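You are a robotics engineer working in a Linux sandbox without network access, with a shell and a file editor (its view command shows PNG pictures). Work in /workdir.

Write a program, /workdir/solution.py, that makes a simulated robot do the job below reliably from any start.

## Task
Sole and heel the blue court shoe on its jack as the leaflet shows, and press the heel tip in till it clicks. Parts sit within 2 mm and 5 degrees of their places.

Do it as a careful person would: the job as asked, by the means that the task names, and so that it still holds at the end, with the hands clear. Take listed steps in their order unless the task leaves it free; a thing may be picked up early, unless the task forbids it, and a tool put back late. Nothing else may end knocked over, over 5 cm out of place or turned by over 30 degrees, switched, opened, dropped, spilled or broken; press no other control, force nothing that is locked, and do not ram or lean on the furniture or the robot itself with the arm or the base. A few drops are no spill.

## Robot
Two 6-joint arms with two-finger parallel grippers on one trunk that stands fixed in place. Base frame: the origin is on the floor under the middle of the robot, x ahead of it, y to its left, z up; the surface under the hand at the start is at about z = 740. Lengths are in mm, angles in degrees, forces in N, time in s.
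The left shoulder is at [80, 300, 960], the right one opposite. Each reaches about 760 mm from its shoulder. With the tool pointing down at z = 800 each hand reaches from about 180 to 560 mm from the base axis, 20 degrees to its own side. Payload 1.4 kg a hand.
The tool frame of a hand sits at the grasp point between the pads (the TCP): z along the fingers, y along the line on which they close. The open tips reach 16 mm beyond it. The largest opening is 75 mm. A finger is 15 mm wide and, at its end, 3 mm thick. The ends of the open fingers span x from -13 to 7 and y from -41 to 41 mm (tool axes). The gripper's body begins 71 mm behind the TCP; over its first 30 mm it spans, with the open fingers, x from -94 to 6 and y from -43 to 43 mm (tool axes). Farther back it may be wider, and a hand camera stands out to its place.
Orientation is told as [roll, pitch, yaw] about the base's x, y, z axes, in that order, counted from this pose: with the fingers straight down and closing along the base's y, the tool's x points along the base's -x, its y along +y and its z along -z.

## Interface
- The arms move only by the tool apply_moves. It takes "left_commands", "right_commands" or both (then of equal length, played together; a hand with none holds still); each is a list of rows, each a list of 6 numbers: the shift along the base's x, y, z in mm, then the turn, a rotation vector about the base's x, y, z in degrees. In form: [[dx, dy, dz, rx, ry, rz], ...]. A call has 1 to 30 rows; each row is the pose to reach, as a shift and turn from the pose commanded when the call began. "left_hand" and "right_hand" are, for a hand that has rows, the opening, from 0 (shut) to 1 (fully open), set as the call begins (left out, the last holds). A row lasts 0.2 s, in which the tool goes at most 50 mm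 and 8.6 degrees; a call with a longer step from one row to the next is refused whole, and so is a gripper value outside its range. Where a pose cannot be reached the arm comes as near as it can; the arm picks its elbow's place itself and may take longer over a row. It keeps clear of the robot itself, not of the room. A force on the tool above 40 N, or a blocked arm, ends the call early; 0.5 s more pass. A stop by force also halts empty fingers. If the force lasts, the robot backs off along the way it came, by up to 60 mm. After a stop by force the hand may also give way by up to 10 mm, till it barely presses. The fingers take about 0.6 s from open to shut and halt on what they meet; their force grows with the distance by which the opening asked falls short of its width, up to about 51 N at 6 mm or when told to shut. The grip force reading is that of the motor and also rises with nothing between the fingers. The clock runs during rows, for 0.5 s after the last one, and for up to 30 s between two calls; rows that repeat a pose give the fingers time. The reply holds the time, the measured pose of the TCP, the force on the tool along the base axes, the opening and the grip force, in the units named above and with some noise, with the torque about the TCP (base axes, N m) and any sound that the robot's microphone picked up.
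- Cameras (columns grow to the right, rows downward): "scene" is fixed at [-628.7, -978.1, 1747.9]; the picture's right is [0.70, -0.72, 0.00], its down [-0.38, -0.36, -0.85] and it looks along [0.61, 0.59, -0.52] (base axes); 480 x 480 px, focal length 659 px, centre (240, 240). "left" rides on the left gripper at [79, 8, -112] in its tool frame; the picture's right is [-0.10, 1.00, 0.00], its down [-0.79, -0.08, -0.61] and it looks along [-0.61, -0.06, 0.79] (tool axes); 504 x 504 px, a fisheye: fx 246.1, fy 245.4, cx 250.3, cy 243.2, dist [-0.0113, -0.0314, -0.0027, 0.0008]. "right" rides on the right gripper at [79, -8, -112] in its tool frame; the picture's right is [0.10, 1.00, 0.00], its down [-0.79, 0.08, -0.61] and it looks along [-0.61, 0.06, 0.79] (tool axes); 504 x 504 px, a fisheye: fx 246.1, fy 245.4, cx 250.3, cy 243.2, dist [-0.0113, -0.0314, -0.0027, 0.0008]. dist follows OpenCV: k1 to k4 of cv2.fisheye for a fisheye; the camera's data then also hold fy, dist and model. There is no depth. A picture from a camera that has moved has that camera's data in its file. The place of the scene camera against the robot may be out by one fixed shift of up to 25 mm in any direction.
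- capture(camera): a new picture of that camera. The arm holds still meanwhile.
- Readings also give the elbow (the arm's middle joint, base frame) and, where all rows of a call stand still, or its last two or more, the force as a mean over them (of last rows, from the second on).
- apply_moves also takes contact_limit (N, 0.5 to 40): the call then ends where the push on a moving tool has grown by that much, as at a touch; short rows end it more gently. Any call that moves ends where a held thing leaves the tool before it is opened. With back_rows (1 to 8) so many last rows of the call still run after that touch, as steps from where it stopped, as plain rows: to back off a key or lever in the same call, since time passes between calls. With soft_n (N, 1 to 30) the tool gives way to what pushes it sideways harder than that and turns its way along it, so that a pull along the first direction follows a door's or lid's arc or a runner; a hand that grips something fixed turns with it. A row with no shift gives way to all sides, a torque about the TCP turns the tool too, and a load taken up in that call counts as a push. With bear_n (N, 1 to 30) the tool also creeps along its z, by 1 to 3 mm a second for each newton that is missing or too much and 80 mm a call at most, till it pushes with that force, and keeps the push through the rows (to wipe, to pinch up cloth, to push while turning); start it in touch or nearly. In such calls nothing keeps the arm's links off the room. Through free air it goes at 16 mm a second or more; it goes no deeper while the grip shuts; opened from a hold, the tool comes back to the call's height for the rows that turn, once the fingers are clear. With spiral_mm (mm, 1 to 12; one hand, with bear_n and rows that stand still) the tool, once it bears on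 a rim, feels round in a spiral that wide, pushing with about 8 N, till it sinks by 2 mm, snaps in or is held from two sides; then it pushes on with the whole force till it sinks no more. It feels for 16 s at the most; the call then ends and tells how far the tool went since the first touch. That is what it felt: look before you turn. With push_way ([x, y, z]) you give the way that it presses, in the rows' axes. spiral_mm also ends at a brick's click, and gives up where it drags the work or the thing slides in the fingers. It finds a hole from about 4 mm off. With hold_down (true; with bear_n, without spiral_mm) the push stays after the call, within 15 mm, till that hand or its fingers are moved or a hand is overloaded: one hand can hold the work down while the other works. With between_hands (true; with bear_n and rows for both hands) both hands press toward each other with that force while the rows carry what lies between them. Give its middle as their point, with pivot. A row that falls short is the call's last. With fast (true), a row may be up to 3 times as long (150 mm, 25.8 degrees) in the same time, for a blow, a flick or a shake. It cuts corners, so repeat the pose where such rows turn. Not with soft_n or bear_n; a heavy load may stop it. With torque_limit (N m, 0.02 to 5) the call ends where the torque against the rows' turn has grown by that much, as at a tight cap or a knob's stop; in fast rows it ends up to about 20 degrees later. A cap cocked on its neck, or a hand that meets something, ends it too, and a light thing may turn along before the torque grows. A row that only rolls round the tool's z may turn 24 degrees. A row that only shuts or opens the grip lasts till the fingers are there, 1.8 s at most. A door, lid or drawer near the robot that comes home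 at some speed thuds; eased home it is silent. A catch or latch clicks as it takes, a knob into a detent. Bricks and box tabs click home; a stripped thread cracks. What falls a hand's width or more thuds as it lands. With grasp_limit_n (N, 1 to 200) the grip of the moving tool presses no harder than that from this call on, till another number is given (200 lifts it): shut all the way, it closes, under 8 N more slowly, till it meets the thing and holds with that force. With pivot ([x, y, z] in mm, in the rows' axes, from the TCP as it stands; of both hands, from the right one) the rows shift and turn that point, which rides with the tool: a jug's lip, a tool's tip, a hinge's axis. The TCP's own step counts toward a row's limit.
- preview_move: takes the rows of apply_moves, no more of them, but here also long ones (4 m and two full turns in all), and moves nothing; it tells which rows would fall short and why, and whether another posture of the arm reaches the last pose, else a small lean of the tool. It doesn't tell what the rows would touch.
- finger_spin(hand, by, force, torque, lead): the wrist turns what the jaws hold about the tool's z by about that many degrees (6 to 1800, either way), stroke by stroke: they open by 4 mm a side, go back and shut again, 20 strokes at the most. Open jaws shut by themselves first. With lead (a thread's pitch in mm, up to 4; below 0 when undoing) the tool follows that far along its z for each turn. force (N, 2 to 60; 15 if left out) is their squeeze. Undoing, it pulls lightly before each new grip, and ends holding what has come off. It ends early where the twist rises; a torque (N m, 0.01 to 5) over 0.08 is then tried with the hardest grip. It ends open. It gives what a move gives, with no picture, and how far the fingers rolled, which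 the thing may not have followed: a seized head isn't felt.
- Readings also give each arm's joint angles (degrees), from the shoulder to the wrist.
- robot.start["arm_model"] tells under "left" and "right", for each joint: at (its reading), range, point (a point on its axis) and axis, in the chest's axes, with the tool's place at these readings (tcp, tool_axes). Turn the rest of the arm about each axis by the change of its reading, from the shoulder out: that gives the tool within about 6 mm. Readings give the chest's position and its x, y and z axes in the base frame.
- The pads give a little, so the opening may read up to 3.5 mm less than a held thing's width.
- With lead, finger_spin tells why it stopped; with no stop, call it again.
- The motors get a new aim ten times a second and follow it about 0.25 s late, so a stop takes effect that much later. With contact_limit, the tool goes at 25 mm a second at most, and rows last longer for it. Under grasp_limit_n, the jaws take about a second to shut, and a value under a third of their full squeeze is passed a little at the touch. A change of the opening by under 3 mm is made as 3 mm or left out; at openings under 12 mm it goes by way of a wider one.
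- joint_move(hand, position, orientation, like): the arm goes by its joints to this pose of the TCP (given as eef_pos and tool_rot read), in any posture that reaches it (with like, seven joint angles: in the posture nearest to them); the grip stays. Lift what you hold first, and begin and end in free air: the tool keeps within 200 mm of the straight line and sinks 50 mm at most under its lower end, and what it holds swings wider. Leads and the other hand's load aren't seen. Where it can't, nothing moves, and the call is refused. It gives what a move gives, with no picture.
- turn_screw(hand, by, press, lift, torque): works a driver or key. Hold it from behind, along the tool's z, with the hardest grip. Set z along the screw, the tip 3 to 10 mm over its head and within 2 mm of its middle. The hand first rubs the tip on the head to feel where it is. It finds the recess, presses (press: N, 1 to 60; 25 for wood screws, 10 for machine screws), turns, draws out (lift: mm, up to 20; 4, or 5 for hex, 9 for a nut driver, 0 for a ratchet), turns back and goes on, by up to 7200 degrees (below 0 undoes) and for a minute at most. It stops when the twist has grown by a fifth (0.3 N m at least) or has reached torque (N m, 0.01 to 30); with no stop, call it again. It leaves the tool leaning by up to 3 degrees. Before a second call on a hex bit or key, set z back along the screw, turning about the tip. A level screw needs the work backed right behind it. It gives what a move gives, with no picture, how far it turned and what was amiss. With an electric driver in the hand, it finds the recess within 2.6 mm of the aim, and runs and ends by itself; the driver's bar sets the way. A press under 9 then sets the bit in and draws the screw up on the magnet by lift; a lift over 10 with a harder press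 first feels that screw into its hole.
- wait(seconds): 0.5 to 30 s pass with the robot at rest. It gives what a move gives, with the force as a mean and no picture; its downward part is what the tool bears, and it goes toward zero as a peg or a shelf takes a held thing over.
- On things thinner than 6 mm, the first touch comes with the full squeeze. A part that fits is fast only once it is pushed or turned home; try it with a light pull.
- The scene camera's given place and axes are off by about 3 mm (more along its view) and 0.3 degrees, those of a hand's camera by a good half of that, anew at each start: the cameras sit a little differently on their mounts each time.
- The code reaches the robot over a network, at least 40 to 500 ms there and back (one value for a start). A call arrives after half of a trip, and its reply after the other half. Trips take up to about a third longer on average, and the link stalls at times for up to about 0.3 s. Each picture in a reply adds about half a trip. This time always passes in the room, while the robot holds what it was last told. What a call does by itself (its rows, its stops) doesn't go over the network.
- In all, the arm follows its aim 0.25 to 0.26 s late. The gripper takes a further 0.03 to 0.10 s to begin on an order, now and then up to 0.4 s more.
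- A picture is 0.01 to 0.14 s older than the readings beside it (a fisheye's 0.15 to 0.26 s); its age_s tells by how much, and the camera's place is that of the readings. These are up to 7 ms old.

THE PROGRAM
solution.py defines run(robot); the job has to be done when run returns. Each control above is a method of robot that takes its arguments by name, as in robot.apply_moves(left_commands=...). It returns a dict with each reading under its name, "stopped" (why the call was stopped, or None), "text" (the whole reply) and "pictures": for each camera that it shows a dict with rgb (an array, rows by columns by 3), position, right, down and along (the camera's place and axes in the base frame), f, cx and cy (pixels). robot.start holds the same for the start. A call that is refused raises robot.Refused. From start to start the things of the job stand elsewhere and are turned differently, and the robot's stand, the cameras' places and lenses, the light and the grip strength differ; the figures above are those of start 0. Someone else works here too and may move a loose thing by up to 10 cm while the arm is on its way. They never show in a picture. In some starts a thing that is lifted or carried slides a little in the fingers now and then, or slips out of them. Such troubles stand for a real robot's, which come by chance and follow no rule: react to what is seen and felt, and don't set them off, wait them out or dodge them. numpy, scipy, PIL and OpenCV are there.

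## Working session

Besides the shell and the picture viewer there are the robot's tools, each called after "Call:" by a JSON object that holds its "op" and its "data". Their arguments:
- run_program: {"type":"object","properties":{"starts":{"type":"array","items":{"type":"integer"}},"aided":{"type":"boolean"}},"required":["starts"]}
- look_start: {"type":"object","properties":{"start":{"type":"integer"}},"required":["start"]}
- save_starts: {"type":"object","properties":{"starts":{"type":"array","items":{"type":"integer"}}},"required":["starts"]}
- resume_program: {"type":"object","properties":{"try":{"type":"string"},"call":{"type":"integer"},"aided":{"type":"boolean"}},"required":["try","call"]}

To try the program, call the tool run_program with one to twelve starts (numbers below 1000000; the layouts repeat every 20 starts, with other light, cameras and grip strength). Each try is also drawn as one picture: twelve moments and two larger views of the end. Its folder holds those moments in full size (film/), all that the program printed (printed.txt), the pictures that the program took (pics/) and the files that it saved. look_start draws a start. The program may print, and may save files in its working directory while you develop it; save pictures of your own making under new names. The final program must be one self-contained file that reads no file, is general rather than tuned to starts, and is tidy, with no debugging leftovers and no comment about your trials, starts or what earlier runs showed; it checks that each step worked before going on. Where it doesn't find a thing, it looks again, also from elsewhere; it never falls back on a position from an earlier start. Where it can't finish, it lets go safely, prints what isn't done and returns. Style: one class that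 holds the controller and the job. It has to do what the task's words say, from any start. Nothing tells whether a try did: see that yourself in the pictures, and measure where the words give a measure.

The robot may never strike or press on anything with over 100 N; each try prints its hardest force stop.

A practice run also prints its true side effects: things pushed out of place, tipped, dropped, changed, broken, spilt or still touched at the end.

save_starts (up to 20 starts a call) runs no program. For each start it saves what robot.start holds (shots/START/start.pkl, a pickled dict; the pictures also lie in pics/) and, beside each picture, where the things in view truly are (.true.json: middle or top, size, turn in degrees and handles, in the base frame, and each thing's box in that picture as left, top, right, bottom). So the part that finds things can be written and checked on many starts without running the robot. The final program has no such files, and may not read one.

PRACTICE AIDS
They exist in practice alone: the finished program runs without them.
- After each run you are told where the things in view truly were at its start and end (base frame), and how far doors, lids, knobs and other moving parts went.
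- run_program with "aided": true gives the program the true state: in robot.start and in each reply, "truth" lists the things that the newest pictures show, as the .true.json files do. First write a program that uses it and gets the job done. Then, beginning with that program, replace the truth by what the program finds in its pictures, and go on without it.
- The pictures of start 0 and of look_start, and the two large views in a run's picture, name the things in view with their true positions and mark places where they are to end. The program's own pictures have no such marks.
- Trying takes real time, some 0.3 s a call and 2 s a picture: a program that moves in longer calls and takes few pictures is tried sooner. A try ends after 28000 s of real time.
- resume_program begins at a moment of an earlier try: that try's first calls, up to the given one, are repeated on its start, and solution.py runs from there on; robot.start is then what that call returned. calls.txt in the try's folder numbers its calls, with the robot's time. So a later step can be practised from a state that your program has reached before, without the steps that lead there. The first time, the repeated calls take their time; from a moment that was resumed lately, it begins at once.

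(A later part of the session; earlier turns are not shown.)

```bash
cd /workdir; ls; ls runs; cat kin.py; cat cam.py; cat dev.py
```

```text
__pycache__
ba2.py
cam.py
core.py
dev.py
ds17.py
explore_lib.py
fake.py
fingerfit.py
init_shapes.py
k17.py
kfit.py
kin.py
model0.pkl
model1.pkl
mont.py
offfit.py
pics
runs
sfm.py
shapes.py
shots
solution.py
start0
v
002_start1
003_start3
004_start17
005_start17
006_start17
007_start17
import numpy as np
from scipy.spatial.transform import Rotation as Rot
R0=np.diag([-1.,1,-1])
def rpy(r): return Rot.from_euler('xyz',r,degrees=True).as_matrix()@R0
def torpy(R): return Rot.from_matrix(R@R0).as_euler('xyz',degrees=True)
def rod(w):
    t=np.sqrt(w@w)
    K=np.array([[0,-w[2],w[1]],[w[2],0,-w[0]],[-w[1],w[0],0]])
    if t<1e-9: return np.eye(3)+K
    return np.eye(3)+np.sin(t)/t*K+(1-np.cos(t))/t**2*K@K
def logR(R): return Rot.from_matrix(R).as_rotvec()
IDX=[0,1,3,4,5,6]
class Arm:
    def __init__(s,m):
        s.at=np.radians(np.array(m['at'])[IDX]); s.rng=np.radians(np.array(m['range'])[IDX])
        s.pt=np.array(m['point'])[IDX]+[0,0,960]; s.ax=np.array(m['axis'])[IDX]; s.ax/=np.linalg.norm(s.ax,axis=1)[:,None]
        s.p=np.array(m['tcp'])+[0,0,960]; U,_,V=np.linalg.svd(np.array(m['tool_axes']).T); s.R=U@V
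    def fk(s,q,full=False):
        R=np.eye(3);t=np.zeros(3);P=[];A=[]
        for i in range(6):
            P.append(R@s.pt[i]+t);A.append(R@s.ax[i])
            Ri=rod(s.ax[i]*(q[i]-s.at[i])); t=t+R@(s.pt[i]-Ri@s.pt[i]); R=R@Ri
        if full: return R@s.p+t,R@s.R,np.array(P),np.array(A)
        return R@s.p+t,R@s.R
    def ik(s,p,R,q=None):
        q=s.at.copy() if q is None else q.copy()
        for it in range(60):
            pp,RR,P,A=s.fk(q,True)
            e=np.r_[p-pp,200*logR(R@RR.T)]
            if np.abs(e).max()<.02: break
            J=np.c_[np.cross(A,pp-P),200*A].T
            dq=np.linalg.solve(J.T@J+np.eye(6)*20,J.T@e)
            q=np.clip(q+dq*min(1,.4/np.abs(dq).max()),s.rng[:,0],s.rng[:,1])
        return q,np.abs(e).max()
import numpy as np, cv2, pickle
from kin import *
class Cam:
    def __init__(s,p):
        s.p=p; s.rgb=p['rgb']; s.t=np.array(p['position'],float)
        U,_,V=np.linalg.svd(np.array([p['right'],p['down'],p['along']]).T); s.R=U@V
        s.f=np.array([p['f'],p.get('fy',p['f'])]); s.c=np.array([p['cx'],p['cy']]); s.k=p.get('dist')
        s.t0,s.R0=s.t.copy(),s.R.copy()
    def projc(s,X):
        if s.k is None: return X[...,:2]/X[...,2:]*s.f+s.c
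        r=np.hypot(X[...,0],X[...,1])+1e-12; th=np.arctan2(r,X[...,2]); t2=th*th; k=s.k
        d=th*(1+t2*(k[0]+t2*(k[1]+t2*(k[2]+t2*k[3]))))
        d=np.where(th>1.35,th,d)
        return X[...,:2]*(d/r)[...,None]*s.f+s.c
    def proj(s,X): return s.projc((np.asarray(X,float)-s.t)@s.R)
    def rayc(s,u):
        m=(np.asarray(u,float)-s.c)/s.f
        if s.k is None:
            v=np.concatenate([m,np.ones(m.shape[:-1]+(1,))],-1); return v/np.linalg.norm(v,axis=-1,keepdims=True)
        d=np.linalg.norm(m,axis=-1)+1e-12; th=d.copy(); k=s.k
        for i in range(12):
            t2=th*th; th=np.minimum(1.4,d/(1+t2*(k[0]+t2*(k[1]+t2*(k[2]+t2*k[3])))))
        return np.concatenate([m*(np.sin(th)/d)[...,None],np.cos(th)[...,None]],-1)
    def ray(s,u): return s.rayc(u)@s.R.T
    def ortho(s,o,ex,ey,w,h,interp=cv2.INTER_CUBIC):
        g=np.array(o,float)+np.arange(w)[None,:,None]*np.array(ex,float)+np.arange(h)[:,None,None]*np.array(ey,float)
        u=s.proj(g).astype(np.float32)
        return cv2.remap(s.rgb,u[...,0],u[...,1],interp)
    def zoom(s,T,size,n=300):
        v=np.array(T,float)-s.t; v/=np.linalg.norm(v); ex=np.cross(v,[0,0,1.]); 
        ex=ex/np.linalg.norm(ex); ey=np.cross(v,ex)
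        k=size/n; o=T-ex*k*n/2-ey*k*n/2
        def to(X):
            d=np.asarray(X,float)-s.t; d=s.t+d*(np.linalg.norm(T-s.t)/(d@v))[...,None]-o
            return np.stack([d@ex,d@ey],-1)/k
        return s.ortho(o,ex*k,ey*k,n,n),to
def load(run):
    L=pickle.load(open(f'runs/{run}/log.pkl','rb')); C=[]; last=L[0][2]
    for i,l in enumerate(L):
        if 'left_eef_pos' in l[2]: last=l[2]
        if l[0]=='capture':
            for h,p in l[2]['pictures'].items():
                c=Cam(p); c.h=h; c.read=last; c.i=i; c.truth=l[2].get('truth'); c.cmd=l[3] if len(l)>3 else None; C.append(c)
    return L,C
def hand_mask():
    m=np.zeros((504,504),np.uint8); cv2.circle(m,(250,243),243,255,-1)
    cv2.fillPoly(m,[np.array([[196,195],[170,205],[80,310],[100,400],[160,504],[345,504],[380,400],[405,310],[322,205],[298,195],[298,305],[196,305]])],0)
    return m
import numpy as np, pickle, sys
from kin import *
CAM={'left':np.array([79.,8,-112]),'right':np.array([79.,-8,-112])}
def body_pts(h):
    P=[]
    for y in (-41,41):
        for t in np.linspace(0,1,6):
            for x0,x1 in ((7,6),(-13,-94)):
                P.append([x0+(x1-x0)*t,y*(1+.7*t),16-87*t,4])
    for x in (-94,-44,6):
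        for y in (-70,0,70):
            for z in (-71,-101): P.append([x,y,z,4])
    P.append([*(CAM[h]+[6,0,-6]),28]); P.append([40,0,-135,20])
    P.append([-44,0,-140,45]);P.append([-44,0,-200,50])
    return np.array(P,float)
class D:
    def __init__(s,robot):
        s.r=robot; s.last=robot.start; s.log=[('start',None,robot.start)]
        s.arm={h:Arm(robot.start['arm_model'][h]) for h in CAM}
        s.cmd={h:(np.array([400.,300 if h=='left' else -300,890]),R0.copy()) for h in CAM}
        s.q={h:s.arm[h].ik(*s.cmd[h])[0] for h in CAM}
        s.shoe=None
    def call(s,name,**k):
        o=getattr(s.r,name)(**k); s.log.append((name,k,o,dict(s.cmd)))
        if 'left_eef_pos' in o: s.last=o
        return o
    def pose(s,h): return np.array(s.last[h+'_eef_pos']),rpy(s.last[h+'_tool_rot'])
    def clear(s,h,p,R):
        B=body_pts(h); W=B[:,:3]@R.T+p; r=B[:,3]
        x,y=s.shoe
        def box(c,hs):
            d=np.abs(W-c)-hs
            return np.linalg.norm(np.maximum(d,0),axis=1)+np.minimum(d.max(1),0)
        d=np.minimum(box([x,y,800],[120,45,98]),box([x,y+150,770],[150,110,36]))
        d=np.minimum(d,box([x,y-300,740],[170,300,42]))
        n=np.array([-np.cos(.54),0,np.sin(.54)])
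        d=np.minimum(d,(W-[x+120,0,740])@n)
        o='left' if h=='right' else 'right'; B2=body_pts(o); W2=B2[:,:3]@s.cmd[o][1].T+s.cmd[o][0]
        d=np.minimum(d,(np.linalg.norm(W[:,None]-W2[None],axis=2)-B2[:,3]).min(1)-15)
        return (d-r).min()
    def rows(s,h,poses,**k):
        for i in range(0,len(poses),30):
            p0,Ra=s.cmd[h]
            rows=[[float(v) for v in np.r_[p-p0,np.degrees(logR(R@Ra.T))]] for p,R in poses[i:i+30]]
            s.cmd[h]=poses[i:i+30][-1]
            o=s.call('apply_moves',**{h+'_commands':rows},**k)
            if o['stopped'] or 'out of reach' in o['text']: print('!!',o['stopped'],[l for l in o['text'].split('\n') if 'reach' in l])
        s.q[h]=s.arm[h].ik(*s.cmd[h],s.q[h])[0]
        return o
    def jpath(s,h,q0,q1):
        a=s.arm[h]; pa,Ra=a.fk(q0); pb,Rb=a.fk(q1)
        n=int(max(2,np.linalg.norm(pa-pb)/28,np.abs(q1-q0).sum()/.13))+1
        return [a.fk(q0+(q1-q0)*t) for t in np.linspace(0,1,n+1)[1:]]
    def plan(s,h,q1,margin=12):
        q0=s.q[h]; rng=np.random.default_rng(0); a=s.arm[h]
        P=s.jpath(h,q0,q1)
        if min(s.clear(h,*x) for x in P)>margin: return P
        for k in range(200):
            qm=np.clip((q0+q1)/2+rng.normal(size=6)*(.1+k*.002),a.rng[:,0]+.05,a.rng[:,1]-.05)
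            if s.clear(h,*a.fk(qm))<margin: continue
            P=s.jpath(h,q0,qm)+s.jpath(h,qm,q1)
            if min(s.clear(h,*x) for x in P)>margin: return P
    def goq(s,h,q,**k):
        P=s.plan(h,q)
        if P is None: print('no path'); return None
        return s.rows(h,P+[P[-1]]*2,**k)
    def go(s,h,p,r,**k):
        q,e=s.arm[h].ik(np.array(p,float),rpy(r) if np.ndim(r)==1 else r)
        assert e<.1,(p,r,e)
        return s.goq(h,q,**k)
    def cap(s,c): return s.call('capture',camera=c)
    def save(s,n='log.pkl'): pickle.dump(s.log,open(n,'wb'))
    def views(s,h,T,n,dist,rng,margin=18,low=-.25,pr=(-45,30),ar=(-.25,.35)):
        out=[];a=s.arm[h]
        for k in range(6000):
            R=rod(np.array([0,0,1.])*rng.uniform(-2,2))@rpy([rng.uniform(-25,25),rng.uniform(*pr),0])
            ang=rng.uniform(*ar); lat=rng.uniform(-.35,.35)
            v=R@np.array([-np.sin(ang)*np.cos(lat),np.sin(lat),np.cos(ang)*np.cos(lat)])
            if v[2]>low: continue
            p=np.array(T)-v*rng.uniform(*dist)-R@CAM[h]
            if s.clear(h,p,R)<margin: continue
            q,e=a.ik(p,R)
            if e>.1 or min((q-a.rng[:,0]).min(),(a.rng[:,1]-q).min())<.06 or q[2]<.25: continue
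            if any(np.degrees(np.arccos(min(1,v@w)))<14 for _,w in out): continue
            out.append((q,v))
            if len(out)==n: break
        return [q for q,_ in sorted(out,key=lambda o:o[0][5])]
```

```bash
cd /workdir; cat core.py; cat shapes.py; cat offfit.py; cat init_shapes.py; cat ds17.py; cat /tmp/f1.py
```

```text
import numpy as np, cv2
from types import SimpleNamespace as Record

def unit(v): return v/(np.linalg.norm(v,axis=-1,keepdims=True)+1e-12)

def arch(x,A):
    return np.interp(x,A[:2],[A[2],0.])

def bent(outline,z,A=None):
    """3-D ring from an outline; on the arch it gets corners at both bends."""
    o=np.asarray(outline,float)
    if A is None: return np.c_[o,np.full(len(o),float(z))]
    out=[]
    for a,b in zip(o,np.roll(o,-1,0)):
        out.append(a)
        out+=[a+(b-a)*(k-a[0])/(b[0]-a[0]) for k in sorted(A[:2],reverse=bool(a[0]>b[0])) if (a[0]-k)*(b[0]-k)<0]
    out=np.array(out)
    return np.c_[out,z+arch(out[:,0],A)]

def circle(x,y,r,n=12):
    a=np.arange(n)*2*np.pi/n
    return np.c_[x+r*np.cos(a),y+r*np.sin(a)]

def rect(a,b): return np.array([[a,b],[-a,b],[-a,-b],[a,-b]],float)

def dee(front,start,back,half,half0=None,e=1.):
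    a=np.radians(np.arange(-90,91,15)); half0=half if half0 is None else half0
    return np.r_[[[front,-half0]],np.c_[start+(back-start)*np.abs(np.cos(a))**e,half*np.sign(a)*np.abs(np.sin(a))**e],[[front,half0]]]

def loft(rings,hole=False,weights=None,solid=True,A=None):
    """Edges (ends, both face normals, crease weight, silhouette weight) and triangles of a body through counter-clockwise rings, bottom first."""
    rings=np.array(rings); nxt=np.roll(rings,-1,1)
    side=unit(np.cross(nxt[:-1]+nxt[1:]-rings[:-1]-rings[1:],rings[1:]+nxt[1:]-rings[:-1]-nxt[:-1]))*(-1 if hole else 1)
    mid=(rings[0,:,0]+nxt[0,:,0])/2
    slope=0*mid if A is None else arch(mid+.01,A)*50-arch(mid-.01,A)*50
    up=unit(np.c_[-slope,0*mid,1+0*mid])
    faces=np.r_[[-up],side,[up]]
    E=[];w=[1.]*len(rings) if weights is None else weights
    for k in range(len(rings)): E.append(np.c_[rings[k],nxt[k],faces[k],faces[k+1],np.full(len(up),w[k])])
    for k in range(len(rings)-1):
        if not hole: E.append(np.c_[rings[k],rings[k+1],np.roll(side[k],1,0),side[k],np.full(len(up),min(w[k],w[k+1]) if weights is None else max(w[k],w[k+1]))])
    T=[np.zeros((0,3,3))]
    if solid:
        for k in range(len(rings)-1): T+=[np.stack([rings[k],nxt[k],nxt[k+1]],1),np.stack([rings[k],nxt[k+1],rings[k+1]],1)]
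        if not hole:
            for k in (0,-1):
                c=rings[k,:,1].mean(); a,b=rings[k].copy(),nxt[k].copy(); a[:,1]=b[:,1]=c
                T+=[np.stack([rings[k],nxt[k],b],1),np.stack([rings[k],b,a],1)]
    return np.vstack(E),np.vstack(T)

def painted(ring,weight=1.,closed=True):
    ring=np.asarray(ring,float); up=np.tile([0,0,1.],(len(ring),1))
    E=np.c_[ring,np.roll(ring,-1,0),up,up,np.full(len(ring),-weight)]
    return E if closed else E[:-1],np.zeros((0,3,3))

def mesh(pieces,step=1.7):
    E=np.vstack([p[0] for p in pieces]); T=np.vstack([p[1] for p in pieces])
    E=E[E[:,12]!=0]
    length=np.linalg.norm(E[:,3:6]-E[:,:3],axis=1); n=np.maximum(1,np.round(length/step+.0137)).astype(int)
    i=np.repeat(np.arange(len(E)),n); t=(np.arange(len(i))-(np.cumsum(n)-n)[i]+.5)/n[i]; E=E[i]
    T=T[np.linalg.norm(np.cross(T[:,1]-T[:,0],T[:,2]-T[:,0]),axis=1)>.05]
    return Record(P=E[:,:3]+(E[:,3:6]-E[:,:3])*t[:,None],T=unit(E[:,3:6]-E[:,:3]),N1=E[:,6:9],N2=E[:,9:12],
                  sharp=((E[:,6:9]*E[:,9:12]).sum(1)<.8)|(E[:,12]<0),w=np.abs(E[:,12]),len=(length/n)[i],tris=T,paint=E[:,12]<0)

def hidden(X,tris,slack=1.2):
    """Which points (camera frame) lie behind one of the triangles."""
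    if not len(tris) or not len(X): return np.zeros(len(X),bool)
    a,b,c=tris.astype(np.float32).transpose(1,0,2); X=X.astype(np.float32)
    vol=(np.cross(a,b)*c).sum(1); s=np.sign(vol)[:,None]
    u,v,w=(X@(np.cross(p,q)*s).T for p,q in ((a,b),(b,c),(c,a)))
    near=(1-slack/np.linalg.norm(X,axis=1))[:,None]
    return ((u>0)&(v>0)&(w>0)&((u+v+w)*near>np.abs(vol))).any(1)

def gradients(rgb,sigma=.7):
    im=rgb.astype(np.float32)@np.array([[.35,.5,.15],[.7,-.6,-.1],[-.25,-.45,.7]],np.float32).T
    im=cv2.GaussianBlur(im,(0,0),sigma)
    return im,cv2.Scharr(im,-1,1,0,scale=1/32),cv2.Scharr(im,-1,0,1,scale=1/32)

def sample(im,u):
    u=u.astype(np.float32)
    return cv2.remap(im,u[...,0],u[...,1],cv2.INTER_LINEAR,borderMode=cv2.BORDER_REPLICATE)

def edge_profile(G,u,n,reach):
    """Strength of edges across the normals n, at half-pixel steps."""
    s=np.arange(-reach,reach+.01,.5); t=n[:,::-1]*[1,-1]
    p=u[:,None]+s[None,:,None]*n[:,None]
    gx,gy=(sum(sample(g,p+k*t[:,None]) for k in (-.8,.8))/2 for g in G[1:])
    across=np.linalg.norm(gx*n[:,0,None,None]+gy*n[:,1,None,None],axis=2)
    along=np.linalg.norm(gx*t[:,0,None,None]+gy*t[:,1,None,None],axis=2)
    return s,across,along

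def match_edges(G,u,n,sigma,limits=None,floor=2.):
    s,m,along=edge_profile(G,u,n,np.ceil(2.5*sigma+1))
    l,c,r=m[:,:-2],m[:,1:-1],m[:,2:]
    pos=s[1:-1]+.25*(l-r)/np.minimum(l-2*c+r,-1e-6)
    q=np.clip(c-.8*along[:,1:-1],0,None)*((c>=l)&(c>r)); q=q*q/(q*q+floor**2)*np.sqrt(c/(m.max(1,keepdims=True)+1e-6))
    if limits is not None: q=q*(pos>limits[0][:,None])*(pos<limits[1][:,None])
    k=(q*np.exp(-.5*(np.clip(pos,-50,50)/sigma)**2)).argmax(1); i=np.arange(len(u))
    return np.where(q[i,k]>0,pos[i,k],0),q[i,k]

def neighbours(u,n):
    """Distance to the next parallel model edge on either side."""
    d=u[None]-u[:,None]; a=(d*n[:,None]).sum(2); b=d[...,0]*n[:,None,1]-d[...,1]*n[:,None,0]
    near=(np.abs(b)<2)&(np.abs(n@n.T)>.85)&(np.abs(a)>.35+.3*np.abs(b))
    return np.where(near&(a<0),a,-99).max(1),np.where(near&(a>0),a,99).min(1)
from core import *
def plate(outline,z0,z1,holes,A=None):
    P=[loft([bent(outline,z0,A),bent(outline,z1,A)],A=A)]
    for h in holes: P.append(loft([bent(h,z0,A),bent(h,z1,A)],hole=True,weights=[.3,1.],A=A))
    return P
def build(name,p):
    A=p['arch']; pins=p['pins']; ring=lambda i:circle(*pins[i],p['hole'][0]); slot=rect(*p['slot'])
    if name=='shoe':
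        P=[painted(bent(p['insole'],0,A)),loft([bent(p['rim'],-25,A),bent(p['rim'],p['rimz'][0],A)],weights=[0,1],A=A)]
        P[1]=(P[1][0][:2*len(bent(p['rim'],0,A))],np.zeros((0,3,3)))
        P.append((P[0][0][:0],loft([bent(p['rim'],-25,A),bent(p['rim'],0,A)],A=A)[1]))
        r=p['pinr'][0]
        for (x,y),top in zip(pins,p['pintop']):
            P.append(loft([bent(circle(x,y,a),z) for a,z in ((r,arch(x,A)),(r,top-p['pinr'][2]),(p['pinr'][1],top))],weights=[.5,1,1]))
        a,b,a2,b2,z1,z2,rb=p['post']
        P.append(loft([bent(rect(a,b),0),bent(rect(a,b),z1),bent(rect(a2,b2),z2)],weights=[.3,1,1]))
        P.append(painted(bent(circle(0,0,rb),z2),1.5))
        return mesh(P)
    if name=='shank': return mesh(plate(p['shank'],0,p['t_shank'][0],[ring(2),slot],A))
    if name=='cork': return mesh(plate(p['cork'],A[2],A[2]+p['t_cork'][0],[ring(0),ring(1)]))
    if name=='sole': return mesh(plate(p['sole'],2,2+p['t_sole'][0],[ring(0),ring(1),ring(2),slot],A))
    if name=='tread': return mesh(plate(p['tread'],A[2]+6,A[2]+6+p['t_tread'][0],[ring(0),ring(1)]))
    if name=='heel':
        h=p['t_heel'][0]
        R=[bent(dee(*d),6+h*k/4) for k,d in enumerate(p['heel'])]
        return mesh([loft(R),loft([bent(slot,6+h-4),bent(slot,6+h)],hole=True,weights=[0,1.5])])
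    if name=='plate': return mesh(plate(dee(*p['plate']),38,38+p['t_plate'][0],[slot]))
    if name=='tip':
        t,l,r=p['t_tip']
        return mesh([loft([bent(dee(*p['tip'][0]),41),bent(dee(*p['tip'][1]),41+t)]),loft([bent(circle(0,0,r),41-l),bent(circle(0,0,r),41)],weights=[1,.3])])
from shapes import *
from kin import *
from cam import hand_mask
from mont import mont
HM=cv2.erode(hand_mask(),np.ones((9,9),np.uint8))
def skew(v):
    z=0*v[:,0]; return np.stack([np.stack([z,-v[:,2],v[:,1]],1),np.stack([v[:,2],z,-v[:,0]],1),np.stack([-v[:,1],v[:,0],z],1)],1)
def visible(c,m,pose,others,spacing=2.2):
    t,R=pose; Rc=c.R.T@R; tc=c.R.T@(t-c.t); X=m.P@Rc.T+tc; v=unit(m.P-(-Rc.T@tc))
    f1,f2=-(m.N1*v).sum(1),-(m.N2*v).sum(1); sil=(f1>0)!=(f2>0)
    i=np.where((sil|(m.sharp&(f1>0)&(f2>0)))&(X[:,2]>20))[0]; u=c.projc(X[i])
    ok=(u>2).all(1)&(u<501).all(1); i,u=i[ok],u[ok]; ok=HM[u[:,1].astype(int),u[:,0].astype(int)]>0; i,u=i[ok],u[ok]
    ok=~hidden(X[i],np.vstack([m.tris@Rc.T+tc]+others)); i,u=i[ok],u[ok]
    d=(c.projc(X[i]+.01*m.T[i]@Rc.T)-u)/.01; l=np.linalg.norm(d,axis=1); n=unit(d)[:,::-1]*[1,-1]
    out=(c.projc(X[i]+.01*(m.N1[i]+m.N2[i])@Rc.T)-u); n=n*np.where(m.paint[i],1,np.sign((out*n).sum(1)+1e-12))[:,None]
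    w=m.w[i]*np.minimum(1,l*m.len[i]/spacing)*np.where(sil[i]|m.paint[i],1,.5)
    return i,u,n,w,sil[i]
def draw(c,M,pose,T,size,n=360):
    im,to=c.zoom(np.array(T,float),size,n); im=np.ascontiguousarray((255*(im/255.)**.6).astype(np.uint8))
    for k in pose:
        i=visible(c,M[k],pose[k],[])[0]
        for x,y in to(M[k].P[i]@pose[k][1].T+pose[k][0]):
            if 0<=x<n-1 and 0<=y<n-1: im[int(y+.5),int(x+.5)]=[255,0,0]
    return im
OUT=('insole','rim','sole','shank','cork','tread')
USES={'shoe':['arch','pins','insole','rim','rimz','pinr','pintop','post'],'shank':['arch','pins','hole','slot','shank','t_shank'],'cork':['pins','hole','cork','t_cork'],'sole':['arch','pins','hole','slot','sole','t_sole'],
 'tread':['pins','hole','tread','t_tread'],'heel':['slot','heel','t_heel'],'plate':['slot','plate','t_plate'],'tip':['tip','t_tip']}
def fit(p,sets,sigmas,free=True,dmax=270):
    """sets: list of (cams, poses)"""
    for sg in sigmas:
        idx={};N=0;basis={}
        for k,v in p.items():
            if k in OUT:
                nr=unit(unit(np.roll(v,-1,0)-v)+unit(v-np.roll(v,1,0)))[:,::-1]*[1,-1]; basis[k]=[np.eye(len(v))[j][:,None]*nr for j in range(len(v))]
            else: basis[k]=[e.reshape(v.shape) for e in np.eye(v.size)]
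            idx[k]=N+np.arange(len(basis[k])); N+=len(basis[k])
        NS=N; names={k for _,pose in sets for k in pose}; M={k:build(k,p) for k in names}; dP={}
        for k in names:
            dP[k]=np.array([(build(k,{**p,a:p[a]+1e-6*b}).P-M[k].P)/1e-6 for a in USES[k] for b in basis[a]]) if free else np.zeros((sum(len(idx[a]) for a in USES[k]),)+M[k].P.shape)
        N+=sum(6*len(C)+6*len(pose) for C,pose in sets); H=np.zeros((N,N)); g=np.zeros(N); o=NS; stat={k:[] for k in names}; upd=[]
        for C,pose in sets:
            oo={k:o+6*j for j,k in enumerate(pose)}; o+=6*len(pose); cen={k:pose[k][0]+pose[k][1]@M[k].P.mean(0) for k in pose}
            for k in pose: H[oo[k]+np.arange(6),oo[k]+np.arange(6)]+=[.05]*3+[100]*3; upd.append((pose,k,oo[k],cen[k]))
            for c in C:
                if not hasattr(c,'G'): c.G=gradients(c.rgb); c.tp,c.Rp=c.t.copy(),c.R.copy()
                pw=np.r_[[1/.7**2]*3,[1/.0025**2]*3]*getattr(c,'pw',1); a=o+np.arange(6); H[a,a]+=pw; g[a]-=pw*np.r_[c.t-c.tp,logR(c.R@c.Rp.T)]; upd.append((c,None,o,None))
                tr={k:(M[k].tris@pose[k][1].T+pose[k][0]-c.t)@c.R for k in pose}
                for k in pose:
                    if np.linalg.norm(cen[k]-c.t)>dmax: continue
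                    i,u,n,w,sil=visible(c,M[k],pose[k],[tr[j] for j in pose if j!=k and j in('shoe','heel','sole')])
                    if len(i)<10: continue
                    lo,hi=neighbours(u,n); gap=np.minimum(-lo,hi)
                    s,q=match_edges(c.G,u,n,sg,(lo/2,hi/2) if sg<1.6 else None)
                    w=w*q/(1+(s/(sg*.7))**2)**2*np.clip((gap-.5)/2.5,.1,1)/.8**2; stat[k].append(np.c_[s,q,w])
                    D=M[k].P[i]@pose[k][1].T+pose[k][0]-c.t; Xc=D@c.R
                    J=np.stack([((c.projc(Xc+1e-3*e)-u)*n).sum(1)/1e-3 for e in np.eye(3)],1)@c.R.T
                    JJ=np.c_[-J,-np.cross(D,J),J,np.cross(D+c.t-cen[k],J),np.einsum('pnj,nj->np',dP[k][:,i],J@pose[k][1])]
                    cols=np.r_[a,oo[k]+np.arange(6),np.concatenate([idx[b] for b in USES[k]])]
                    H[np.ix_(cols,cols)]+=JJ.T@(JJ*w[:,None]); g[cols]+=JJ.T@(w*s)
                o+=6
        for k in p:
            wv=np.full(p[k].shape if k not in OUT else len(p[k]),1. if k in OUT else .5)
            if k in('heel','plate','tip'): wv[...,5]=200
            if k=='pins': wv[0,1]=1e6
            H[idx[k],idx[k]]+=wv.ravel()
        # the toe pins lie on a line along x
        a=idx['pins'][[1,3]]; H[np.ix_(a,a)]+=1e6*np.array([[1,-1],[-1,1]]); g[a]-=1e6*np.array([1,-1])*(p['pins'][0,1]-p['pins'][1,1]); H[a[0],a[0]]-=1e6
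        d=np.linalg.solve(H,g)
        for k in p: p[k]=p[k]+sum(b*x for b,x in zip(basis[k],d[idx[k]]))
        for ob,k,j,cen in upd:
            R=rod(d[j+3:j+6])
            if k is None: ob.t=ob.t+d[j:j+3]; ob.R=R@ob.R
            else: ob[k]=(R@(ob[k][0]-cen)+cen+d[j:j+3],R@ob[k][1])
        print(sg,' '.join('%s %.2f/%.2f'%(k,np.median(np.abs(np.vstack(v)[:,0][np.vstack(v)[:,1]>.3])),np.mean((np.vstack(v)[:,1]>.3)&(np.abs(np.vstack(v)[:,0])<1))) for k,v in stat.items() if v),flush=True)
    return p
from ds17 import *
from shapes import *
def resample(c,n):
    c=np.r_[c,c[:1]]; s=np.r_[0,np.cumsum(np.linalg.norm(np.diff(c,axis=0),axis=1))]; t=np.arange(n)*s[-1]/n
    return np.c_[np.interp(t,s,c[:,0]),np.interp(t,s,c[:,1])]
def ccw(c): return c if (c[:,0]*np.roll(c[:,1],-1)-c[:,1]*np.roll(c[:,0],-1)).sum()>0 else c[::-1]
def trace(m,o,k,eps):
    c=max(cv2.findContours(m.astype(np.uint8),0,1)[0],key=cv2.contourArea)
    return ccw(cv2.approxPolyDP(c,eps/k,True)[:,0]*k+o)
p={}
a=np.load('/tmp/o0.npy'); g=cv2.GaussianBlur(a,(0,0),1.5); p['insole']=trace((g[...,1]>95)&(g[...,0]-g[...,2]>4),[-220,-45],.2,.35)
a=np.load('/tmp/o2.npy'); p['shank']=ccw(np.array([(-117.5,-6.5),(-115,-10.5),(-110,-12),(-95,-13),(-78,-13.3),(-60,-12.5),(-45,-12),(-32,-12.2),(-12,-12.2),(7.5,-12),(13,-7),(13,7),(7.5,12),(-12,12.2),(-32,11.5),(-45,9.5),(-60,7),(-78,6),(-95,7),(-112,8.5),(-117.5,5)]))
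s=[(-211,-10),(-209.5,-14.5),(-204,-21.5),(-198,-25),(-189,-28.5),(-179,-31.5),(-169,-34.5),(-159,-37),(-149,-38.5),(-139,-39.7),(-127,-40),(-118,-39.7),(-109,-38.5),(-99,-36.5),(-89,-34),(-79,-32),(-66,-31),(-52,-29.5),(-38,-28.7),(-22,-28.3),(-10,-28.5),(0,-28),(8,-26),(16,-22),(22,-15),(25.5,-7),(26.3,0),(25.5,7),(22,15),(16,22),(8,26),(0,28),(-10,28.5),(-22,28.3),(-38,26.5),(-52,25),(-62,24),(-70,23.3),(-78,24),(-89,27.5),(-99,31.5),(-109,35.5),(-119,39.5),(-127,41.7),(-139,43),(-149,42.7),(-159,42.2),(-169,41.2),(-179,39.7),(-189,38),(-198,36),(-205,32.5),(-210,26),(-211,20)]
p['sole']=ccw(np.array(s,float)); p['rim']=p['sole'].copy()
c=[(-41.5,0),(-39,-5.5),(-33,-10.5),(-25,-15),(-15,-18.5),(-5,-21),(5,-22.7),(14,-23.5),(20,-22),(25,-17),(27.5,-10),(28,0),(28,12),(27.3,22),(24.5,30),(19.5,34),(13,35.2),(3,34.8),(-8,34),(-18,32.3),(-28,29),(-35,25),(-40,18),(-41.7,9)]
p['cork']=ccw(np.array(c)-[-25,7.2]+[-181.5,2.5])
c=[(-47.5,0),(-45,-6),(-39,-12.5),(-31,-17.5),(-21,-21),(-10,-23),(2,-23.7),(11,-23.5),(17.5,-21.5),(22,-17),(24.3,-10),(24.6,0),(24.6,12),(24.2,23),(22,30),(17.5,34),(11,35.7),(2,36),(-10,35.5),(-21,34),(-31,31),(-39,26),(-45,19),(-47.7,10)]
p['tread']=ccw(np.array(c)-[-26.5,6.6]+[-181.5,2.5])
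p.update(arch=[-132,-28,40],pins=[[-181.3,2.6],[-147.5,2.6],[-95.4,-3.2]],hole=[2.3],slot=[6.2,4.2],rimz=[2],pinr=[1.6,.8,1.5],pintop=[50,50,34],post=[5.5,3.5,4.2,3,37,41,1.9],
 t_shank=[2],t_cork=[2],t_sole=[4],t_tread=[3.5],t_heel=[32],t_plate=[3],t_tip=[7,13,1.5],
 heel=[[-30,-2,26,28,28,1],[-27,-2,22.5,24,24,1],[-24,-2,20,21,21,1],[-21,-1,18,19,19,1],[-18,-1,17,18,18,1]],plate=[-18,-1,17,18,18,1],tip=[[-18,-1,17,17.5,17.5,1]]*2)
p={k:np.array(v,float) for k,v in p.items()}
print(len(p['insole']))
Rz=lambda a:rod(np.radians([0,0,a]))
pose={'shoe':(np.array([515.7,20.3,843.5]),Rz(0)),'sole':(np.array([497.5,144.5,757.]),Rz(-7)),'shank':(np.array([507.5,224.3,759.]),Rz(-7)),
 'cork':(np.array([338.9+181.3,-96.5-2.6,758-40]),Rz(0)),'tread':(np.array([469.2+181.3,-97.6-2.6,757.7-46]),Rz(0)),'plate':(np.array([424,-186,758-38.]),Rz(0)),'heel':(np.array([499,-185.7,748-6.]),Rz(0))}
R=Rz(138)@rod(np.radians([0,-34,0])); pose['tip']=(np.array([532,-268,748])-R@[-.5,0,38],R)
pickle.dump((p,pose),open('model0.pkl','wb'))
import os; os.environ['OMP_NUM_THREADS']='1'; os.environ['OPENBLAS_NUM_THREADS']='1'
from cam import *
from mont import mont
np.set_printoptions(suppress=True,precision=2,linewidth=200)
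run='004_start17'
L,C=load(run); S=pickle.load(open(f'runs/{run}/sfm.pkl','rb')); x=pickle.load(open(f'runs/{run}/kfit.pkl','rb'))
G=rod(np.radians(x[3:6])); o=np.array([450,0,850.])
W=lambda X:((X-o)@G.T)*(1+x[6]/100)+o+x[:3]
for i,c in enumerate(C):
    c.ok=S['cnt'][i]>20; c.t=W(S['ts'][i]); c.R=G@S['Rs'][i]
B=pickle.load(open(f"runs/{run}/ba2.pkl","rb"))
for i,c in enumerate(C): c.t=B["ts"][i]; c.R=B["Rs"][i]; c.ok=True
HM=hand_mask()
def vis(c,T,dmax=260):
    u=c.proj(np.array(T,float)); 
    return c.ok and 0<u[0]<503 and 0<u[1]<503 and HM[int(u[1]),int(u[0])]>0 and np.hypot(*(u-250))<225 and np.linalg.norm(c.t-T)<dmax
def grid(im,o,k,step=10,sx=1,sy=1):
    im=np.ascontiguousarray(im); h,w=im.shape[:2]
    for v in range(-1000,1000,step):
        x=int(round((v-o[0])/k*sx)); y=int(round((v-o[1])/k*sy))
        if 0<=x<w: im[:8,x]=[255,255,0]; cv2.putText(im,str(v),(x-10,20),0,.33,(255,255,0),1)
        if 0<=y<h: im[y,:8]=[255,255,0]; cv2.putText(im,str(v),(10,y+3),0,.33,(255,255,0),1)
        for u in range(-1000,1000,step):
            y=int(round((u-o[1])/k*sy))
            if 0<=x<w and 0<=y<h: im[y,x]=[255,0,0]
    return im
def avg(G,nrm=[0,0,1.],dmax=260,mincos=.6,mode='median',sel=None):
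    ims=[];ws=[]
    for i,c in enumerate(C):
        if not c.ok or (sel is not None and i not in sel): continue
        u=c.proj(G).astype(np.float32); d=c.t-G; r=np.linalg.norm(d,axis=-1)
        w=(cv2.remap(cv2.erode(HM,np.ones((15,15),np.uint8)),u[...,0],u[...,1],cv2.INTER_NEAREST)>0)&(r<dmax)&(np.abs(d@np.array(nrm))/r>mincos)
        if w.mean()<.02: continue
        im=cv2.remap(c.rgb,u[...,0],u[...,1],cv2.INTER_CUBIC).astype(np.float32); im[~w]=np.nan; ims.append(im)
    import warnings; warnings.simplefilter('ignore')
    return np.nan_to_num(np.nanmedian(ims,0) if mode=='median' else np.nanmean(ims,0))
def gam(im,g=.6): return (255*np.clip(im/255.,0,1)**g).astype(np.uint8)
def plane(o,ex,ey,w,h): return np.array(o,float)+np.arange(w)[None,:,None]*np.array(ex,float)+np.arange(h)[:,None,None]*np.array(ey,float)
def blob(T,rad=2.2,f=lambda im:-im.sum(-1),dmax=230,mincos=.5,it=4):
    T=np.array(T,float)
    for k in range(it):
        A=[];O=[]
        for c in C:
            if not vis(c,T,dmax): continue
            d=c.t-T; r=np.linalg.norm(d)
            if d[2]/r<mincos: continue
            sz=rad*(5 if k==0 else 3.5); im,to=c.zoom(T,sz,41); g=f(im.astype(float)); g=cv2.GaussianBlur(g,(0,0),1.5)
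            yy,xx=np.mgrid[:41,:41]; g=g-np.median(g[np.hypot(xx-20,yy-20)>15]); w=np.clip(g-.5*g.max(),0,None)*(np.hypot(xx-20,yy-20)<19)
            if w.sum()==0: continue
            u=np.array([(w*xx).sum(),(w*yy).sum()])/w.sum()-20.5
            v=-d/r; ex=np.cross(v,[0,0,1.]); ex/=np.linalg.norm(ex); ey=np.cross(v,ex)
            P=T+(ex*u[0]+ey*u[1])*sz/41; A.append(np.eye(3)-np.outer(v,v)); O.append(P)
        A=np.array(A);O=np.array(O);w=np.ones(len(A))
        for j in range(15):
            T=np.linalg.solve((A*w[:,None,None]).sum(0),np.einsum('n,nij,nj->i',w,A,O)); e=np.linalg.norm(np.einsum('nij,nj->ni',A,O-T),axis=1); w=1/(1+(e/.4)**2)
    return T,len(A),np.median(e)
def retarget(G,o,t):
    for c in C: c.t=G@(c.t-o)+o+t; c.R=G@c.R
retarget(rod(np.radians([0.,-.9,-.9])),np.array([349.,-89.5,758.8]),np.array([6.8,-7,.7]))
import sys; sys.path.insert(0,'/workdir')
from ds17 import *
from offfit import *
p,pose=pickle.load(open('model0.pkl','rb'))
fit(p,[(C,pose)],[3,3,2,2,1.5],False)
fit(p,[(C,pose)],[2,1.5,1.5,1.2,1,1,1,1,1,1])
pickle.dump((p,pose,[(c.t,c.R) for c in C]),open('model1.pkl','wb'))
for k in p:
    if k not in OUT: print(k,p[k].round(2).tolist())
for k in pose: print(k,pose[k][0],np.degrees(logR(pose[k][1])))
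M={k:build(k,p) for k in pose}
V=[(1,[515,21,865],70),(5,[515,21,875],60),(12,[350,21,888],70),(8,[425,21,875],250),(26,[499,-186,765],80),(29,[499,-186,765],80),(40,[532,-268,748],60),(37,[532,-268,748],60),(33,[424,-186,760],60),(67,[460,230,780],150),(62,[410,157,785],260),(22,[487,-98,760],100)]
mont([draw(C[i],M,pose,T,s) for i,T,s in V],'v/a.png',4)
```

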